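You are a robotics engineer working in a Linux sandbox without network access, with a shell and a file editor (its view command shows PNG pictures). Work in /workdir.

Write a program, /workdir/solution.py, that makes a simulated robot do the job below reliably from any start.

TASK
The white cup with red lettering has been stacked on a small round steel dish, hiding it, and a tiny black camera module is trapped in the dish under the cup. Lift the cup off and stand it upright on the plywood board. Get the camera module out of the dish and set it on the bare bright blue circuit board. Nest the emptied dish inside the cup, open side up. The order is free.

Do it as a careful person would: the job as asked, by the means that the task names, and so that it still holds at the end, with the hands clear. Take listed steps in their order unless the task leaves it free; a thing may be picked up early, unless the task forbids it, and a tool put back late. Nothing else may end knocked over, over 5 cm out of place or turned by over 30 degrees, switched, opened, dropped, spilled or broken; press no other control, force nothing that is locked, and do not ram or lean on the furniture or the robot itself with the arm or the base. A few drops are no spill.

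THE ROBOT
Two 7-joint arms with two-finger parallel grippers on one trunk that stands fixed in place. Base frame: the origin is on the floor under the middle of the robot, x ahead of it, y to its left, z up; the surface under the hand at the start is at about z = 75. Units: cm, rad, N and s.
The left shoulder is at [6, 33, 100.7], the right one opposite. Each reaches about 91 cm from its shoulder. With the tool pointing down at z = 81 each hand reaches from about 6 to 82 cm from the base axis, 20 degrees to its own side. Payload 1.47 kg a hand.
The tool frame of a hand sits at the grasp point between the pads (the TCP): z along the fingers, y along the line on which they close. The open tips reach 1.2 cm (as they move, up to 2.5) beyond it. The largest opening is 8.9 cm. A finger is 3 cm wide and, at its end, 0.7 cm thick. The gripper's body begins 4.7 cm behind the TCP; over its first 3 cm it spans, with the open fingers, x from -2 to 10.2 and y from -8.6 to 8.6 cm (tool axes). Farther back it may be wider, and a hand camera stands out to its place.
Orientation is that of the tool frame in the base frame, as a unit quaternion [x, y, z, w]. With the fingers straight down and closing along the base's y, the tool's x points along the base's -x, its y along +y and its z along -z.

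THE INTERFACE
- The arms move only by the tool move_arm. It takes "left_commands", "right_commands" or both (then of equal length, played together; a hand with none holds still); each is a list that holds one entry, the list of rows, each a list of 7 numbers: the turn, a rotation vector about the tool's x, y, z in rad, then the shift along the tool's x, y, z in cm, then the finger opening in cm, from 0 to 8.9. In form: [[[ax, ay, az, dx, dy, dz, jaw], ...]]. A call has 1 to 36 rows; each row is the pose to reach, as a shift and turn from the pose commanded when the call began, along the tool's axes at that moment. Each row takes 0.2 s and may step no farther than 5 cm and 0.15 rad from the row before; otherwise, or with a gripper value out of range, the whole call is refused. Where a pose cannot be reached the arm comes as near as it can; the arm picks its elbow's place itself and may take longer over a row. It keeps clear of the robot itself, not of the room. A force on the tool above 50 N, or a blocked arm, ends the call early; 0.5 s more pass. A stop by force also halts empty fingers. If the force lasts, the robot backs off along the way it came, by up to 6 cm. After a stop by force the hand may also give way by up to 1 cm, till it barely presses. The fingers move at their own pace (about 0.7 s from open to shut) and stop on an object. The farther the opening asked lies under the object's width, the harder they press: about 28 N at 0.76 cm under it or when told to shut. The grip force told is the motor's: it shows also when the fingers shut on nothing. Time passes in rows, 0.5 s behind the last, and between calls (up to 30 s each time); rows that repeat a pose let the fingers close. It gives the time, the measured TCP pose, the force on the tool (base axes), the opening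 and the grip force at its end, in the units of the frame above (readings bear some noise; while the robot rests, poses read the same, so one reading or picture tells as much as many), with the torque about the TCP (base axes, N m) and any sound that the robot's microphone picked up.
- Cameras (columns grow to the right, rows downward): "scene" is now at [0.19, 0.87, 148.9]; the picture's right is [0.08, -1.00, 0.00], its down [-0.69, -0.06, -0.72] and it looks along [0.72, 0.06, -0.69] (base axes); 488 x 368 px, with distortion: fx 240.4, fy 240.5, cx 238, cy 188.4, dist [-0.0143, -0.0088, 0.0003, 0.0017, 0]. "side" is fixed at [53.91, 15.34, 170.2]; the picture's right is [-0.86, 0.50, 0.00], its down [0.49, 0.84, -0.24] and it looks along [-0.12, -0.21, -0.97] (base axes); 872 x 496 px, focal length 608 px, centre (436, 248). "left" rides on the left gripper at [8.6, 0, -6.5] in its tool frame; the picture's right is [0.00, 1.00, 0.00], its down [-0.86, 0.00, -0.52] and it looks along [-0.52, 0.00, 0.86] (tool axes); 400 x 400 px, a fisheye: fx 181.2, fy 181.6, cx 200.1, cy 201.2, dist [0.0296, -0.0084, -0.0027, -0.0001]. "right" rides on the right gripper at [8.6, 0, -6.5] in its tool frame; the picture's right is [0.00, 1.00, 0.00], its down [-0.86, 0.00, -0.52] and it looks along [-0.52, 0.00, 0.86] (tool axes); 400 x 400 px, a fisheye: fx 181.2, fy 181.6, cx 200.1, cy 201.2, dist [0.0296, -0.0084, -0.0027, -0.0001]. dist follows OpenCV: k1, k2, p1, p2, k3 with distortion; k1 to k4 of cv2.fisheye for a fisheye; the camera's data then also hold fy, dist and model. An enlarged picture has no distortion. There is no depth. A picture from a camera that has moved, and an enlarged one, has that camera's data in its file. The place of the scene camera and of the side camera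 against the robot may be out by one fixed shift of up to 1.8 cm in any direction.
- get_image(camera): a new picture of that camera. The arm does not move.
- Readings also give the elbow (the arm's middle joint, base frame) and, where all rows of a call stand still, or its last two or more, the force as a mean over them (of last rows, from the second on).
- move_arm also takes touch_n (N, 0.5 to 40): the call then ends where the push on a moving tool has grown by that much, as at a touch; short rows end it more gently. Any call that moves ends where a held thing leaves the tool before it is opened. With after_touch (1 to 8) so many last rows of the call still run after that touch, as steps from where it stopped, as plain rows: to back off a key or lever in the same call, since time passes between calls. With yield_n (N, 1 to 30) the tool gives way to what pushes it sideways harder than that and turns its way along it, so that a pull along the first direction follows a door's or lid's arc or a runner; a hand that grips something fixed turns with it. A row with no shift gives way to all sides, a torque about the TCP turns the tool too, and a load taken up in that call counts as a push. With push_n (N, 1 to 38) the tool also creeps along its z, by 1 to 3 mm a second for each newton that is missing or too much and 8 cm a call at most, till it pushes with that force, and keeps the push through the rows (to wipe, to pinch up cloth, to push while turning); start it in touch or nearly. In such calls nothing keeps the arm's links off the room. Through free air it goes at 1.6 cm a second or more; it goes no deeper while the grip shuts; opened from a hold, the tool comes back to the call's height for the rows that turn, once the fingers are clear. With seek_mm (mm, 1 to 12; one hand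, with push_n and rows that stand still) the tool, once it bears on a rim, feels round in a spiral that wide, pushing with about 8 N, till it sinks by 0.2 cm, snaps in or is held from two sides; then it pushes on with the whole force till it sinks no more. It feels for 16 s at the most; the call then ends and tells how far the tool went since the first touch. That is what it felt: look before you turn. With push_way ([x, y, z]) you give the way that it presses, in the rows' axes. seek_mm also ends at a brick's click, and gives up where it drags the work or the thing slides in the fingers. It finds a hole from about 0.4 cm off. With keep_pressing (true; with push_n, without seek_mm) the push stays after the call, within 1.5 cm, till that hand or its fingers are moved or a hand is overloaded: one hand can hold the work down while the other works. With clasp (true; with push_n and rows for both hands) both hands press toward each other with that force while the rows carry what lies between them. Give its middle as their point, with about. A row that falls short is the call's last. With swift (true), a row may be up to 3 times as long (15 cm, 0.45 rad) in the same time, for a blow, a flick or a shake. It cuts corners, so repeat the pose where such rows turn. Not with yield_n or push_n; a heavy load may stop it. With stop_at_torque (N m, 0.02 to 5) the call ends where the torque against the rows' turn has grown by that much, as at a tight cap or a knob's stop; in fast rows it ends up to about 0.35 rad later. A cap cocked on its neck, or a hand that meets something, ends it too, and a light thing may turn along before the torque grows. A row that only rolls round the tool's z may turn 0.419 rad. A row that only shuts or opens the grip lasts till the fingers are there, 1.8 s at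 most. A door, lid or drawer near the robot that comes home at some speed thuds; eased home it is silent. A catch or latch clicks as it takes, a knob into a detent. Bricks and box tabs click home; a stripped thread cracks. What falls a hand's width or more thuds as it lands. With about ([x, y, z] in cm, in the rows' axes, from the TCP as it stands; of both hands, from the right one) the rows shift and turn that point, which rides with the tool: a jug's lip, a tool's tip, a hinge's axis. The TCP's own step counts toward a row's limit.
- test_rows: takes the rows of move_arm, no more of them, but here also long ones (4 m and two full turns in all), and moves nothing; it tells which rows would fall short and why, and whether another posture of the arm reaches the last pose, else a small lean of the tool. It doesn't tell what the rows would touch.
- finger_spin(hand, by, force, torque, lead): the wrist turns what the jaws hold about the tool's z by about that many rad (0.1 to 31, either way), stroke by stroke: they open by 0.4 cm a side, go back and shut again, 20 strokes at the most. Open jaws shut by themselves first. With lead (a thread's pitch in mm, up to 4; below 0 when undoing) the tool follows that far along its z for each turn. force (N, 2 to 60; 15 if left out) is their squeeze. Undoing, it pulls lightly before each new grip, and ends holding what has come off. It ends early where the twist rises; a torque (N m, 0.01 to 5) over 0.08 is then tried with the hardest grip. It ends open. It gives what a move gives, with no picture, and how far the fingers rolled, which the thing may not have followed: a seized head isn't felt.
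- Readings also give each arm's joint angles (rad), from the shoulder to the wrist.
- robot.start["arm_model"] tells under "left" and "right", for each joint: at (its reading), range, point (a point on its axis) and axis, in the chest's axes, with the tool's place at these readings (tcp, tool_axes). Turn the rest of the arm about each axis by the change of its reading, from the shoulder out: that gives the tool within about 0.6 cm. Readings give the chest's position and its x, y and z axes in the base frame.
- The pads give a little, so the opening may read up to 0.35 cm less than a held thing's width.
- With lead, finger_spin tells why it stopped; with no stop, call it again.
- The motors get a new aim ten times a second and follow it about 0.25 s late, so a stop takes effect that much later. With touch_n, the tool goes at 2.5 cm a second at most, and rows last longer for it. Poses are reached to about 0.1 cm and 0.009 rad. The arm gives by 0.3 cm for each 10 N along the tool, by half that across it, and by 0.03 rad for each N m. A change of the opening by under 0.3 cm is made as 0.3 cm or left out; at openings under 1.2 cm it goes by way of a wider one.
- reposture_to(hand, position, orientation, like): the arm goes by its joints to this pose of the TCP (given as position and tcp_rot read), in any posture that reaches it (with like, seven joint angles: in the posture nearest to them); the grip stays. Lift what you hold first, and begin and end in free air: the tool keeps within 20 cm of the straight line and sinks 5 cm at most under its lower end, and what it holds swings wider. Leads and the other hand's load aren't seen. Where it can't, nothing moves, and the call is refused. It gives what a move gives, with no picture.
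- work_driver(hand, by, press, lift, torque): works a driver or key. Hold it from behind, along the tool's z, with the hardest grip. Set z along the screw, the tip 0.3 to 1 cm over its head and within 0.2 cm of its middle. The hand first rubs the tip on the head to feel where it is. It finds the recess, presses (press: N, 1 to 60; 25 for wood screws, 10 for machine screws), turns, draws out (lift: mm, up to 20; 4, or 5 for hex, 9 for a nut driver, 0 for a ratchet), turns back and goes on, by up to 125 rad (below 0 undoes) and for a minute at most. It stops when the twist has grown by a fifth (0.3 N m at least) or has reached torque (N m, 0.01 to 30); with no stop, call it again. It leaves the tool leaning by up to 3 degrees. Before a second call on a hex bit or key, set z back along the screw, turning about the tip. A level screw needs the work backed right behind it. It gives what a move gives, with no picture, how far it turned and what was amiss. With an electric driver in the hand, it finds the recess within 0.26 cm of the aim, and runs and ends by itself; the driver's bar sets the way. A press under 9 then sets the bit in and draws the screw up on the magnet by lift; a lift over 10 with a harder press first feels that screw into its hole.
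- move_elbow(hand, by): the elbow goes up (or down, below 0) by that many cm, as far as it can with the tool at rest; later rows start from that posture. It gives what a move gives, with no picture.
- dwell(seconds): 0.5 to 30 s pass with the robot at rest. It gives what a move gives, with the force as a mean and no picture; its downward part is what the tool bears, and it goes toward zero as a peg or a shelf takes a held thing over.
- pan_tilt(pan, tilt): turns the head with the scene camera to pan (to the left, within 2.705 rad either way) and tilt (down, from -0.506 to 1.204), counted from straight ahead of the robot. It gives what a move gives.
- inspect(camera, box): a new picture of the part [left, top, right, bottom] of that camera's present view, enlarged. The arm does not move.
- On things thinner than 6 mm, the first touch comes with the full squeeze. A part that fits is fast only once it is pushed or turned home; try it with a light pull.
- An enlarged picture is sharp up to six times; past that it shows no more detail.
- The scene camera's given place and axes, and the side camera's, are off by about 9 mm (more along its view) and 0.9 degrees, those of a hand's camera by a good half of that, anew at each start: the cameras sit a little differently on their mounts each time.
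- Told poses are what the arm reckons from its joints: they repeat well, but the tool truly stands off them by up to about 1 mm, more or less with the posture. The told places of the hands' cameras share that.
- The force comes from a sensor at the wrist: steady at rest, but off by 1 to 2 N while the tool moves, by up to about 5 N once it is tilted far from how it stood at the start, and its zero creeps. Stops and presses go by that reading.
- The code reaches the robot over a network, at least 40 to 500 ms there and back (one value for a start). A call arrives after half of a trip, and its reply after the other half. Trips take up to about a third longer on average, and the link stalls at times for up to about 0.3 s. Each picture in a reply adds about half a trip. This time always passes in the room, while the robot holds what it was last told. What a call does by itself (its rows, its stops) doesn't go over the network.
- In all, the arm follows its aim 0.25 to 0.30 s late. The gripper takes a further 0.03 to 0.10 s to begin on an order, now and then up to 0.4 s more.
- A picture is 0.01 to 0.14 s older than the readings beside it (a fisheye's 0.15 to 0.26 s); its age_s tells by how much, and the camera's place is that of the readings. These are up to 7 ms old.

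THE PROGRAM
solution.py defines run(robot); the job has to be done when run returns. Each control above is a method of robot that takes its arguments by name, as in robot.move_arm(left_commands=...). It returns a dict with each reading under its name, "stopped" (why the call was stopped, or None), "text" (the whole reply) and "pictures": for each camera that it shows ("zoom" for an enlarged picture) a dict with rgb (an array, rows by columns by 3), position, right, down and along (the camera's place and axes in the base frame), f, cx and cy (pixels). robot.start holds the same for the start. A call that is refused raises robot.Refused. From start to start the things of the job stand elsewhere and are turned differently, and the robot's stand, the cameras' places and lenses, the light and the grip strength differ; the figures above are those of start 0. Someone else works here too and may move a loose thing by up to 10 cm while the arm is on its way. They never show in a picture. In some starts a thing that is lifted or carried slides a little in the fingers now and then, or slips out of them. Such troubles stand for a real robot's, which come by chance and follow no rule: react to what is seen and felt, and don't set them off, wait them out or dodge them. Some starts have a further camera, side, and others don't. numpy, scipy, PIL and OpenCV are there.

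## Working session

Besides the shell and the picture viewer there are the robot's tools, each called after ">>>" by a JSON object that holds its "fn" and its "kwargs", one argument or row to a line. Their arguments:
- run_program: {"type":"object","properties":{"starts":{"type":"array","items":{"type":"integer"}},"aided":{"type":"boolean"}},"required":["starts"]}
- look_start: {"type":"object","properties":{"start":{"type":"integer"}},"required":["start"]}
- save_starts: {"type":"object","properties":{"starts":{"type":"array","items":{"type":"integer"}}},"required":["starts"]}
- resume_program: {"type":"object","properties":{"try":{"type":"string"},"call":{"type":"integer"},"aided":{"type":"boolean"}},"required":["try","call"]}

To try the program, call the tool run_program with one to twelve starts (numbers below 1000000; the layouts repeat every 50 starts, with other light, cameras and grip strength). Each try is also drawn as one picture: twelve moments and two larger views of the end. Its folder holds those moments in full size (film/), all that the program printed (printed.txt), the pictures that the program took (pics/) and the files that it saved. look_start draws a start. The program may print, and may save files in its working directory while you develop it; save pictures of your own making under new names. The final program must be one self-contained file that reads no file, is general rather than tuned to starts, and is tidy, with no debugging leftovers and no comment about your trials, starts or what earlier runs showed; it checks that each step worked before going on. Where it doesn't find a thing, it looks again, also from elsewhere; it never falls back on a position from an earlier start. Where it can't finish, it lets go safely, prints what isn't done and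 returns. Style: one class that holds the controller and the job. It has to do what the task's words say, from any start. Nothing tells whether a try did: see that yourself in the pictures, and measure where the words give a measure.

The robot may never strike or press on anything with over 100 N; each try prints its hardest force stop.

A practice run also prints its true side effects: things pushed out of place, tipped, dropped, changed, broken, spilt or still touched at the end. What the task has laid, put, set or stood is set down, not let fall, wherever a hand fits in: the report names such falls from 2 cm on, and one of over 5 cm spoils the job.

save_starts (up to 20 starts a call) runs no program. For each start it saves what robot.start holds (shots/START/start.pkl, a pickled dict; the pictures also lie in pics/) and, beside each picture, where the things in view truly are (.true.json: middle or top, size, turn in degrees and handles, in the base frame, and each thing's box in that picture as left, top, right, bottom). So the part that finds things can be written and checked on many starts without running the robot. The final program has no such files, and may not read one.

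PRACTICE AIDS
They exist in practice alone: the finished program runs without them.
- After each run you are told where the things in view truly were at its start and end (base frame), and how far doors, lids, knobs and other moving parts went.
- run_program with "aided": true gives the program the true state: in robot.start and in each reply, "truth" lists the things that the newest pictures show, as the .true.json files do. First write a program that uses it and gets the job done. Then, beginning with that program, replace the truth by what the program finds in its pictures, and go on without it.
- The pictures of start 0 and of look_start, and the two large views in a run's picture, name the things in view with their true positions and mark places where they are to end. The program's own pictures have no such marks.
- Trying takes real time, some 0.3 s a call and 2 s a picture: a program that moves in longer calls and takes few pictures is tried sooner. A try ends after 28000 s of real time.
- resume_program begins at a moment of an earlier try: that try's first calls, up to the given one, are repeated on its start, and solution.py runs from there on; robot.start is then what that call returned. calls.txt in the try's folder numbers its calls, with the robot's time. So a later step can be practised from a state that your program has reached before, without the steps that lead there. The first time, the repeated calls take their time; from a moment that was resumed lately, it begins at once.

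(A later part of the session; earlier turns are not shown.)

```bash
cd /workdir && ls && ls dev runs && cat dev/core.py && cat dev/e5.py
```

```text
dev
geo.py
geo2.py
lst.py
mo.py
mont.py
orth.py
pics
prof.py
runs
shots
solution.py
start0
view
dev:
base.py
core.py
e1.py
e2.py
e3.py
e4.py
e5.py

runs:
004_start0
005_start0
006_start0
007_start0
008_start0
009_start0
010_start1
010_start20
011_start1
011_start20
import cv2
import numpy as np
from scipy import ndimage
from scipy.optimize import least_squares
from scipy.spatial.transform import Rotation

TABLE = 75.0
SIDE = {"left": 1, "right": -1}
OPEN = 8.9
TIP = 2.5
CAMERA = np.array([8.6, 0.0, -6.5])
UPRIGHT = np.zeros(2)
TRAVEL_Z = TABLE + 20.0


class Job:
    def __init__(self, robot):
        self.robot = robot
        self.state = dict(robot.start)
        self.jaw = {hand: OPEN for hand in SIDE}
        self.mount = {hand: np.zeros(6) for hand in SIDE}
        self.lens = {hand: self.in_tool_frame(hand, robot.start["pictures"][hand]) for hand in SIDE}
        self.shoulder = {}
        for hand in SIDE:
            model = robot.start["arm_model"][hand]
            points = np.array(model["point"])
            self.shoulder[hand] = points[1] + robot.start["chest position"]
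            self.arm_length = np.linalg.norm(points[3] - points[1]) + np.linalg.norm(points[5] - points[3])
            axis = np.array(model["tool_axes"])[:, 2]
            wrist = np.array(model["tcp"]) - points[5]
            self.tool_length = abs(wrist @ axis)
            self.wrist_offset = np.linalg.norm(np.cross(wrist, axis))

    def call(self, control, **arguments):
        reply = getattr(self.robot, control)(**arguments)
        self.state.update(reply)
        return reply

    @staticmethod
    def heading(angle):
        return np.array([np.cos(angle), np.sin(angle)])

    @staticmethod
    def orientation(yaw, lean=UPRIGHT):
        return (Rotation.from_rotvec([lean[1], -lean[0], 0]) * Rotation.from_rotvec([0, 0, yaw])
                * Rotation.from_quat([0, 1, 0, 0]))

    def pose(self, hand):
        return np.array(self.state[hand + "_position"], float), Rotation.from_quat(self.state[hand + "_tcp_rot"])

    def bearing(self, hand, point):
        return np.arctan2(point[1] - self.shoulder[hand][1], point[0] - self.shoulder[hand][0])

    def yaw_at(self, hand, point, wrist=135):
        return self.bearing(hand, point) + SIDE[hand] * np.radians(wrist)

    def attitude(self, hand):
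        position, rotation = self.pose(hand)
        axis = rotation.apply([0, 0, 1])
        sideways = max(np.hypot(*axis[:2]), 1e-9)
        lean = axis[:2] / sideways * np.arctan2(sideways, -axis[2])
        upright = Rotation.from_rotvec([-lean[1], lean[0], 0]) * rotation
        across = upright.apply([0, 1, 0])
        yaw = np.arctan2(-across[0], across[1])
        expected = self.yaw_at(hand, position, 180 + np.degrees(self.state[hand + "_joint angles"][6]))
        return yaw + 2 * np.pi * round((expected - yaw) / (2 * np.pi)), lean

    def slack(self, hand, position, lean=UPRIGHT):
        axis = self.orientation(0, lean).apply([0, 0, 1])
        flange = np.asarray(position) - self.tool_length * axis - self.shoulder[hand]
        along = flange @ axis
        across = np.linalg.norm(flange - along * axis) - self.wrist_offset
        return self.arm_length - 2.2 - np.hypot(along, across)

    def move(self, hand, position, yaw=None, lean=None, step=4.0, touch=None):
        position = np.asarray(position, float)
        now = self.attitude(hand)
        yaw = now[0] if yaw is None else yaw
        lean = now[1] if lean is None else np.asarray(lean, float)
        for _ in range(12):
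            start, rotation = self.pose(hand)
            yaw0, lean0 = self.attitude(hand)
            turn = abs(yaw - yaw0) + np.linalg.norm(lean - lean0)
            count = int(max(1, np.ceil(np.linalg.norm(position - start) / step), np.ceil(turn / 0.12)))
            rows = []
            for t in np.arange(1, min(count, 24 if turn > 2.8 else 34) + 1) / count:
                goal = self.orientation(yaw0 + t * (yaw - yaw0), lean0 + t * (lean - lean0))
                row = [*(rotation.inv() * goal).as_rotvec(), *rotation.inv().apply(t * (position - start))]
                rows.append([float(v) for v in row] + [self.jaw[hand]])
            last_leg = len(rows) == count
            options = {"touch_n": touch} if touch else {}
            reply = self.call("move_arm", **{hand + "_commands": [rows + rows[-1:] * 2 * last_leg]}, **options)
            if reply["stopped"] or last_leg:
                break
        return reply["stopped"]

    def set_jaw(self, hand, opening):
        self.jaw[hand] = float(opening)
        self.call("move_arm", **{hand + "_commands": [[[0, 0, 0, 0, 0, 0, self.jaw[hand]]] * 2]})
        return self.state[hand + "_opening"]

    def in_tool_frame(self, hand, picture):
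        position, rotation = self.pose(hand)
        lens = {key: picture[key] for key in ("f", "fy", "cx", "cy", "dist", "model") if key in picture}
        lens["axes"] = rotation.inv().apply([picture["right"], picture["down"], picture["along"]])
        lens["position"] = rotation.inv().apply(picture["position"] - position)
        return lens

import pickle, json
class Dev(Job):
    def __init__(s,robot):
        s.truth={}; s.log=[]; s.tag='start'
        super().__init__(robot); s.note(robot.start)
    def note(s,r):
        for x in r.get('truth') or []:
            o=s.truth.get(x['name'])
            if o and np.linalg.norm(np.subtract(o['centre'],x['centre']))>0.6: print('      truth',x['name'],o['centre'],'->',x['centre'],x.get('tilt'),x.get('yaw'),'t',r.get('time_s'))
            s.truth[x['name']]=x
    def call(s,control,**a):
        r=super().call(control,**a); s.note(r)
        if control=='move_arm':
            h='left' if 'left_commands' in a else 'right'
            print(f"{s.tag:10s} t={r['time_s']} {h} {r[h+'_position']} j7={r[h+'_joint angles'][6]} F={r[h+'_ft_force']} op={r[h+'_opening']} {(r['stopped'] or '')[:110]}")
        return r
    def snap(s,hand,point=None,radius=None):
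        if point is None: r=s.call('get_image',camera=hand); p=r['pictures'][hand]
        else:
            pos,rot=s.pose(hand); L=s.lens[hand]; ax=rot.apply(L['axes'])
            cam=dict(L,position=pos+rot.apply(L['position']),right=ax[0],down=ax[1],along=ax[2])
            a=np.linspace(0,6.28,16); uv=project(cam,np.array(point)+radius*np.c_[np.cos(a),np.sin(a),0*a])
            c=(uv.min(0)+uv.max(0))/2; h=min(max((uv.max(0)-uv.min(0)).max()/2,34),150); c=np.clip(c,h,400-h)
            r=s.call('inspect',camera=hand,box=[int(v) for v in (*(c-h),*(c+h))]); p=r['pictures']['zoom']
        s.log.append(dict(tag=s.tag,hand=hand,pic=p,pose=(s.state[hand+'_position'],s.state[hand+'_tcp_rot']),opening=s.state[hand+'_opening'],truth=dict(s.truth),now=[x['name'] for x in r.get('truth') or []]))
    def T(s,n): return np.array(s.truth[n]['centre'])
    def travel(s,hand,p,yaw,lean=UPRIGHT):
        q=s.pose(hand)[0]; z=max(TRAVEL_Z,min(q[2],p[2]))
        if q[2]<z-1: s.move(hand,[q[0],q[1],z])
        s.move(hand,[p[0],p[1],max(z,p[2])],yaw,lean)
        if p[2]<z-0.1: s.move(hand,p,yaw,lean)
        if np.linalg.norm(s.pose(hand)[0]-p)>0.15: s.move(hand,p,yaw,lean)
        e=np.linalg.norm(s.pose(hand)[0]-p)
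        if e>0.3: print('!!!! short',e,p,s.slack(hand,p,lean))
    def over(s,hand,P,height,wrist=135):
        yaw=s.yaw_at(hand,P,wrist); p=np.r_[P[:2]+8.6*s.heading(yaw),P[2]+height-6.5]
        while s.slack(hand,[p[0],p[1],max(p[2],TRAVEL_Z)])<0: p[:2]-=s.heading(s.bearing(hand,p))
        s.travel(hand,p,yaw)
    def park(s,hand):
        p=np.array([36,SIDE[hand]*34,112.]); s.travel(hand,p,s.yaw_at(hand,p,135))
    def use(s,hand):
        o='left' if hand=='right' else 'right'
        if np.linalg.norm(s.pose(o)[0]-[36,SIDE[o]*34,112.])>2: s.park(o)
    def go(s):
        print(s.arm_length,s.tool_length,s.wrist_offset)
        CUP,PLY,BLUE,DISH,MOD='white tool cup','plywood work board','blue main board','steel parts dish','camera module'
        s.tag='survey'
        for hand in ('left','right'):
            s.use(hand); s.jaw[hand]=0.
            for x,y,h,w in ((36,20,36,60),(52,6,32,120),(70,10,30,190),(50,26,26,260)):
                s.over(hand,np.array([x,SIDE[hand]*y,TABLE]),h,w); s.snap(hand)
        cup=s.T(CUP); ply=s.T(PLY)
        hand=max(SIDE,key=lambda h:min(s.slack(h,[*cup[:2],88]),s.slack(h,[*ply[:2],94]),np.linalg.norm(ply[:2]-s.shoulder[h][:2])-24))
        s.use(hand); sg=-SIDE[hand]
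        s.tag='ply'; s.over(hand,ply,26); s.snap(hand,ply,17)
        s.tag='cup'; s.jaw[hand]=3.5
        for k in range(3):
            cup=s.T(CUP); s.over(hand,cup+[0,0,5.25],16); s.snap(hand,cup+[0,0,5.25],7)
            if np.linalg.norm(cup-s.T(CUP))>0.5: continue
            yaw=s.attitude(hand)[0]; p=cup[:2]-sg*4.5*s.heading(yaw+np.pi/2)
            s.tag='cup_pre'; s.travel(hand,np.r_[p,cup[2]+5.25+4],yaw); s.snap(hand)
            if np.linalg.norm(cup-s.T(CUP))<0.5: break
        s.move(hand,np.r_[p,cup[2]+5.25-0.8],step=0.5,touch=3); s.set_jaw(hand,0); z=cup[2]+5.25-0.8+1.6
        s.tag='cup_lift'; s.move(hand,np.r_[p,z],step=0.5); s.snap(hand)
        for k in range(2):
            ply=s.T(PLY); yaw=s.yaw_at(hand,ply); p=ply[:2]-sg*4.5*s.heading(yaw+np.pi/2)
            s.tag='cup_carry'; s.move(hand,np.r_[p,z],yaw,UPRIGHT,step=2); s.snap(hand)
            if np.linalg.norm(ply-s.T(PLY))<0.5: break
        s.move(hand,np.r_[p,z-3.5],step=0.2,touch=2.5); s.set_jaw(hand,2.5)
        s.tag='cup_set'; s.over(hand,np.r_[ply[:2],86.4],16); s.snap(hand,np.r_[ply[:2],86.4],7); s.snap(hand)
        chand=hand
        blue=s.T(BLUE)
        hand=max(SIDE,key=lambda h:min(s.slack(h,[*cup[:2],88]),s.slack(h,[*blue[:2],80])))
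        s.use(hand); s.jaw[hand]=2.2
        s.tag='blue'; s.over(hand,blue,20,180); s.snap(hand); s.snap(hand,blue,7)
        s.tag='dish_far'; s.over(hand,np.r_[cup[:2],76],26); s.snap(hand)
        dish=s.T(DISH); s.tag='dish'; s.over(hand,dish,14); s.snap(hand,dish,5)
        blue=s.T(BLUE); out=s.heading(s.bearing(hand,blue)); tilt=0
        while s.slack(hand,np.r_[blue[:2],79.5],tilt*out)<0: tilt+=0.05
        print('tilt',tilt)
        m=s.T(MOD); y0=np.radians(s.truth[MOD]['yaw']); want=s.yaw_at(hand,m,180)
        yaw=y0+np.pi/2*round((want-y0)/(np.pi/2))
        def grasp(yaw):
            lean=-tilt*s.heading(yaw); R=s.orientation(yaw,lean)
            c=R.apply([-1.1,0,2.1]); k=min(1,tilt/0.35)
            off=R.apply([-1.1*k,0,2.1]); return lean,np.r_[-off[:2],-c[2]+0.4]
        lean,off=grasp(yaw); p=np.r_[m[:2],75.4]+off
        s.tag='mod_pre'; s.move(hand,p+[0,0,2.5],yaw,lean); s.move(hand,p+[0,0,2.0],yaw,lean); s.snap(hand); s.snap(hand,dish,5)
        s.move(hand,p+[0,0,0.6],step=.5,touch=2); s.move(hand,p-[0,0,0.6],step=0.12,touch=2); q=s.pose(hand)[0]; s.move(hand,q+[0,0,0.1]); s.set_jaw(hand,0)
        s.tag='mod_lift'; s.move(hand,q+[0,0,3.2],step=0.8); s.snap(hand); print(s.truth[MOD])
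        for k in range(2):
            blue=s.T(BLUE); yaw=s.yaw_at(hand,blue,180 if tilt else 100); lean,off=grasp(yaw); p=np.r_[blue[:2],75.3]+off
            s.tag='mod_carry'; s.move(hand,p+[0,0,3.3],yaw,lean,step=2,touch=5); s.move(hand,p+[0,0,3.3],yaw,lean); s.snap(hand); s.snap(hand,blue,7)
            if np.linalg.norm(blue-s.T(BLUE))<0.5: break
        s.move(hand,p+[0,0,0.8],step=.5,touch=2); s.move(hand,p-[0,0,0.8],step=0.12,touch=2); s.set_jaw(hand,2.2)
        s.move(hand,p+[0,0,4],step=1)
        s.tag='mod_set'; s.over(hand,blue,20,180); s.snap(hand,blue,7); print(s.truth[MOD])
        hand=chand; s.use(hand); sg=-SIDE[hand]; s.jaw[hand]=2.2
        s.tag='cup2'; cup=s.T(CUP); s.over(hand,cup+[0,0,5.25],16); s.snap(hand,cup+[0,0,5.25],7)
        s.tag='dish2'; dish=s.T(DISH); s.over(hand,dish,14); s.snap(hand,dish,5); dish=s.T(DISH)
        yaw=s.attitude(hand)[0]; p=dish[:2]-sg*2.7*s.heading(yaw+np.pi/2)
        s.move(hand,np.r_[p,80],yaw,UPRIGHT); s.move(hand,np.r_[p,80],yaw,UPRIGHT); s.snap(hand); s.move(hand,np.r_[p,77.9],step=0.2,touch=2); s.set_jaw(hand,0)
        s.tag='dish_lift'; s.move(hand,np.r_[p,82],step=0.6); pos,rot=s.pose(hand); s.snap(hand,pos+rot.apply([0,sg*2.5,3.2]),4.5); print(s.truth[DISH],rot.inv().apply(s.T(DISH)-pos))
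        s.move(hand,np.r_[p,93.5],step=2)
        for k in range(2):
            cup=s.T(CUP); yaw=s.yaw_at(hand,cup); d=sg*s.heading(yaw+np.pi/2); p=cup[:2]-1.3*d
            s.tag='dish_over'; s.move(hand,np.r_[p,93.5],yaw,-0.09*d,step=2); s.move(hand,np.r_[p,93.5],yaw,-0.09*d); s.snap(hand); s.snap(hand,cup+[0,0,5.25],7)
            if np.linalg.norm(cup-s.T(CUP))<0.5: break
        pos,rot=s.pose(hand); s.snap(hand,pos+rot.apply([0,sg*2.5,3.2]),4.5); print(s.truth[DISH],rot.inv().apply(s.T(DISH)-pos))
        s.move(hand,np.r_[p,84.4],step=0.5,touch=2); s.move(hand,np.r_[p,82.6],step=0.08,touch=1.2); q=s.pose(hand)[0]
        s.move(hand,q+[*(0.1*d),0.15]); s.set_jaw(hand,1.4); s.move(hand,q+[*(0.4*d),2],step=0.5)
        s.tag='nested'; s.over(hand,cup+[0,0,5.25],14); s.snap(hand,cup+[0,0,5.25],7); print(s.truth[DISH],s.truth[CUP])
def project(p,P):
    d=np.asarray(P,float)-p['position']; x=d@p['right']; y=d@p['down']; z=d@p['along']
    r=np.hypot(x,y)+1e-12; t=np.arctan2(r,z); k=p['dist']; t2=t*t
    td=t*(1+t2*(k[0]+t2*(k[1]+t2*(k[2]+t2*k[3]))))
    return np.stack([p['f']*x/r*td+p['cx'],p['fy']*y/r*td+p['cy']],-1)
def run(robot):
    s=Dev(robot)
    try: s.go()
    except Exception:
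        import traceback; print(traceback.format_exc())
    pickle.dump(dict(lens=s.lens,log=s.log),open('log.pkl','wb'))
    print(' '*1500)
```

```bash
cd /workdir && cat dev/base.py; cat orth.py mo.py lst.py 2>/dev/null; ls runs/011_start1 runs/011_start1/pics | head -80
```

```text
import numpy as np, cv2, pickle, json
from scipy.spatial.transform import Rotation as Rot
def down(yaw=0.0, pitch=0.0, roll=0.0):
    return Rot.from_euler('z',yaw)*Rot.from_quat([0,1,0,0])*Rot.from_euler('y',pitch)*Rot.from_euler('x',roll)
class B:
    def __init__(s,robot):
        s.r=robot; s.last=robot.start; s.n=0
        s.jaw={h:float(np.clip(s.last[h+'_opening'],0,8.9)) for h in('left','right')}
        s.truth={}
        s.note(s.last)
    def note(s,r):
        if 'left_position' in r or 'right_position' in r: s.last={**s.last,**r}
        t=r.get('truth')
        if t:
            th=t['things'] if isinstance(t,dict) and 'things' in t else t
            if isinstance(th,dict):
                th=[x for v in th.values() for x in (v['things'] if isinstance(v,dict) else v)]
            for x in th: s.truth[x['name']]=x
        return r
    def pose(s,h): return np.array(s.last[h+'_position'],float),Rot.from_quat(s.last[h+'_tcp_rot'])
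    def rows(s,h,p,R,jaw,step=4.0,turn=0.13,hold=0):
        p0,R0=s.pose(h)
        if p is None: p=p0
        if R is None: R=R0
        d=R0.inv().apply(np.array(p,float)-p0); a=(R0.inv()*R).as_rotvec()
        n=int(max(1,np.ceil(np.linalg.norm(d)/step),np.ceil(np.linalg.norm(a)/turn)))
        rows=[[*(a*k/n),*(d*k/n),jaw] for k in range(1,n+1)]
        return [[float(v) for v in r] for r in rows+[rows[-1]]*hold]
    def go(s,h,p=None,R=None,jaw=None,step=4.0,hold=0,**kw):
        if jaw is not None: s.jaw[h]=jaw
        while True:
            rows=s.rows(h,p,R,s.jaw[h],step,hold=hold)
            r=s.note(s.r.move_arm(**{h+'_commands':[rows[:36]]},**kw))
            if len(rows)<=36 or r['stopped']: break
        print(h,np.round(s.pose(h)[0],2),'F',r[h+'_ft_force'],'T',r[h+'_ft_torque'],'open',r[h+'_opening'],r[h+'_grip_force'],r['stopped'],'t',r['time_s'],list(r.get('pictures',{})))
        return r
    def grip(s,h,jaw):
        s.jaw[h]=jaw
        r=s.note(s.r.move_arm(**{h+'_commands':[[[0,0,0,0,0,0,jaw]]*2]}))
        print('grip',h,np.round(s.pose(h)[0],2),'F',r[h+'_ft_force'],'open',r[h+'_opening'],r[h+'_grip_force'],r['stopped'],'t',r['time_s'])
        return r
    def pic(s,cam,name=None):
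        r=s.note(s.r.get_image(camera=cam)); p=r['pictures'][cam]
        s.keep(p,name); return p
    def zoom(s,cam,box,name=None):
        r=s.note(s.r.inspect(camera=cam,box=[int(b) for b in box])); p=r['pictures']['zoom']
        s.keep(p,name); return p
    def keep(s,p,name):
        if name:
            cv2.imwrite(f'x_{name}.png',p['rgb'][:,:,::-1])
            pickle.dump(dict(pic=p,truth=dict(s.truth),last={k:v for k,v in s.last.items() if k not in('pictures','truth')}),open(f'x_{name}.pkl','wb'))
    def zoom_at(s,cam,P,half,name=None):
        p=s.pic(cam); u,v=project(p,np.array(P,float)[None])[0]
        H,W=p['rgb'].shape[:2]
        return s.zoom(cam,[max(0,u-half),max(0,v-half),min(W,u+half),min(H,v+half)],name)
def project(p,P):
    d=np.asarray(P,float)-p['position']; x=d@p['right']; y=d@p['down']; z=d@p['along']
    m=p.get('model'); fy=p.get('fy',p['f'])
    if m=='fisheye':
        r=np.hypot(x,y)+1e-12; t=np.arctan2(r,z); k=p['dist']; t2=t*t
        td=t*(1+t2*(k[0]+t2*(k[1]+t2*(k[2]+t2*k[3])))); a=x/r*td; b=y/r*td
    else:
        a=x/z;b=y/z
        if m=='radial':
            k1,k2,p1,p2,k3=p['dist']; r2=a*a+b*b; g=1+r2*(k1+r2*(k2+r2*k3))
            a,b=a*g+2*p1*a*b+p2*(r2+2*a*a), b*g+p1*(r2+2*b*b)+2*p2*a*b
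    return np.stack([p['f']*a+p['cx'],fy*b+p['cy']],-1)
import sys; sys.path.insert(0,'dev')
from base import *
def ortho(p,x0,x1,y0,y1,z,res):
    xs=np.arange(x1,x0,-res); ys=np.arange(y1,y0,-res)
    X,Y=np.meshgrid(xs,ys,indexing='ij'); uv=project(p,np.stack([X,Y,X*0+z],-1)).astype(np.float32)
    return cv2.remap(p['rgb'],uv[...,0],uv[...,1],cv2.INTER_LINEAR)
if __name__=='__main__':
    ims=[]
    for s in range(0,60,3):
        d=pickle.load(open(f'shots/{s}/start.pkl','rb'))
        im=ortho(d['pictures']['left'],15,90,-35,55,75.5,0.24)[:,:,::-1].copy(); cv2.putText(im,str(s),(5,20),0,0.7,(0,255,255),2); ims.append(im)
    cv2.imwrite('view/a.png',np.vstack([np.hstack(ims[i:i+5]) for i in range(0,20,5)]))
import sys,cv2,numpy as np
out,n,S=sys.argv[1],int(sys.argv[2]),int(sys.argv[3])
ims=[]
for f in sys.argv[4:]:
    im=cv2.imread(f)
    if im is None: print('missing',f); continue
    k=S/max(im.shape[:2]); im=cv2.resize(im,None,fx=k,fy=k,interpolation=cv2.INTER_CUBIC if k>1 else cv2.INTER_AREA)
    cv2.putText(im,'/'.join(f.split('/')[-2:])[-34:],(3,14),0,0.45,(0,255,255),1); ims.append(im)
H=max(i.shape[0] for i in ims);W=max(i.shape[1] for i in ims)
ims=[cv2.copyMakeBorder(i,0,H-i.shape[0],0,W-i.shape[1],0) for i in ims]
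while len(ims)%n: ims.append(ims[0]*0)
cv2.imwrite('view/'+out+'.png',np.vstack([np.hstack(ims[i:i+n]) for i in range(0,len(ims),n)]))
import json,glob,pickle,os
for s in sorted(int(x) for x in os.listdir('shots')):
    T={}
    for f in glob.glob(f'shots/{s}/pics/*.true.json'):
        for t in json.load(open(f))['things']: T[t['name']]=t
    d=pickle.load(open(f'shots/{s}/start.pkl','rb'))
    o=f"{s:2d} "
    for n in T:
        t=T[n]
        if 'leg' in n: continue
        o+=f"| {n.split()[0][:5]} {t['centre']} {t['size']} y{t['yaw']:.0f} {t['foot_top_z']} "
    print(o, d['left_position'],d['right_position'],list(d['pictures']))
runs/011_start1:
calls.txt
film
film.png
log.pkl
pics
printed.txt
solution.py

runs/011_start1/pics:
000_left.json
000_left.png
000_right.json
000_right.png
000_scene.json
000_scene.png
000_side.json
000_side.png
004_left.json
004_left.png
006_left.json
006_left.png
009_left.json
009_left.png
012_left.json
012_left.png
016_right.json
016_right.png
019_right.json
019_right.png
021_right.json
021_right.png
025_right.json
025_right.png
029_zoom.json
029_zoom.png
031_zoom.json
031_zoom.png
035_right.json
035_right.png
040_right.json
040_right.png
043_right.json
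043_right.png
049_zoom.json
049_zoom.png
050_right.json
050_right.png
054_right.json
054_right.png
055_zoom.json
055_zoom.png
058_right.json
058_right.png
062_zoom.json
062_zoom.png
066_right.json
066_right.png
067_zoom.json
067_zoom.png
074_right.json
074_right.png
078_right.json
078_right.png
079_zoom.json
079_zoom.png
089_zoom.json
089_zoom.png
092_zoom.json
092_zoom.png
096_zoom.json
096_zoom.png
100_right.json
100_right.png
105_zoom.json
105_zoom.png
110_right.json
110_right.png
111_zoom.json
111_zoom.png
```

```bash
cd /workdir && cat > logview.py <<'E'
import sys,pickle,cv2,numpy as np
def tile(ims,n,S):
    out=[]
    for im,t in ims:
        k=S/max(im.shape[:2]); im=cv2.resize(im,None,fx=k,fy=k,interpolation=cv2.INTER_CUBIC if k>1 else cv2.INTER_AREA)
        im=cv2.copyMakeBorder(im,0,S-im.shape[0],0,S-im.shape[1],0)
        cv2.putText(im,t,(3,14),0,0.5,(0,255,255),1); out.append(im)
    while len(out)%n: out.append(out[0]*0)
    return np.vstack([np.hstack(out[i:i+n]) for i in range(0,len(out),n)])
if __name__=='__main__':
    L=pickle.load(open(sys.argv[1]+'/log.pkl','rb'))['log']
    a,b=int(sys.argv[2]),int(sys.argv[3])
    cv2.imwrite('view/a.png',tile([(e['pic']['rgb'][:,:,::-1].copy(),f"{i} {e['tag']} {e['hand']}") for i,e in enumerate(L)][a:b],4,400))
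    print(len(L))
E
python logview.py runs/011_start1 0 16; cp view/a.png view/b.png; python logview.py runs/011_start1 16 36
```

```text
33
33
```

View /workdir/view/b.png

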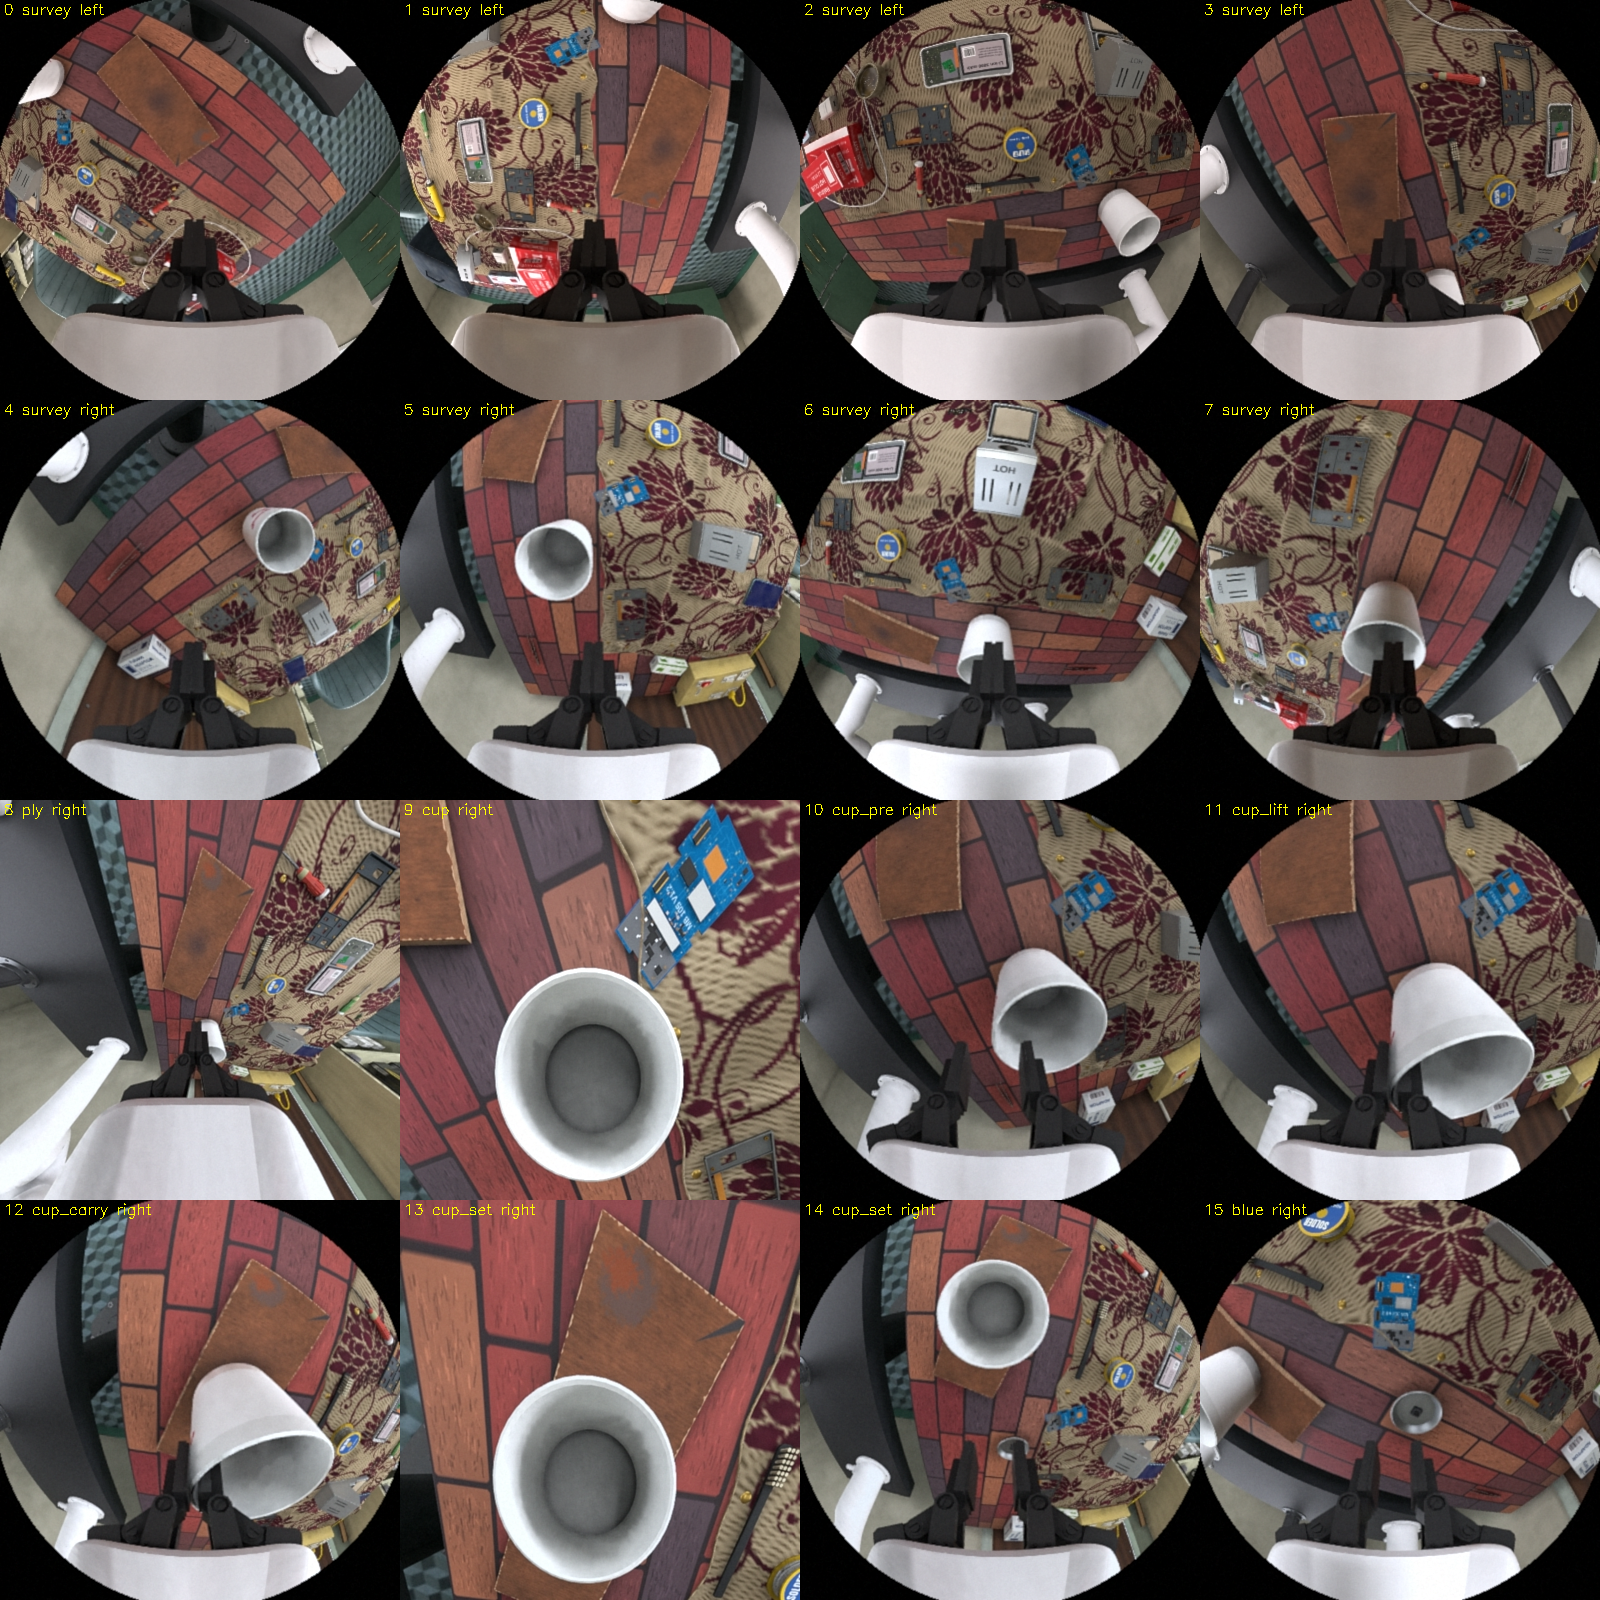

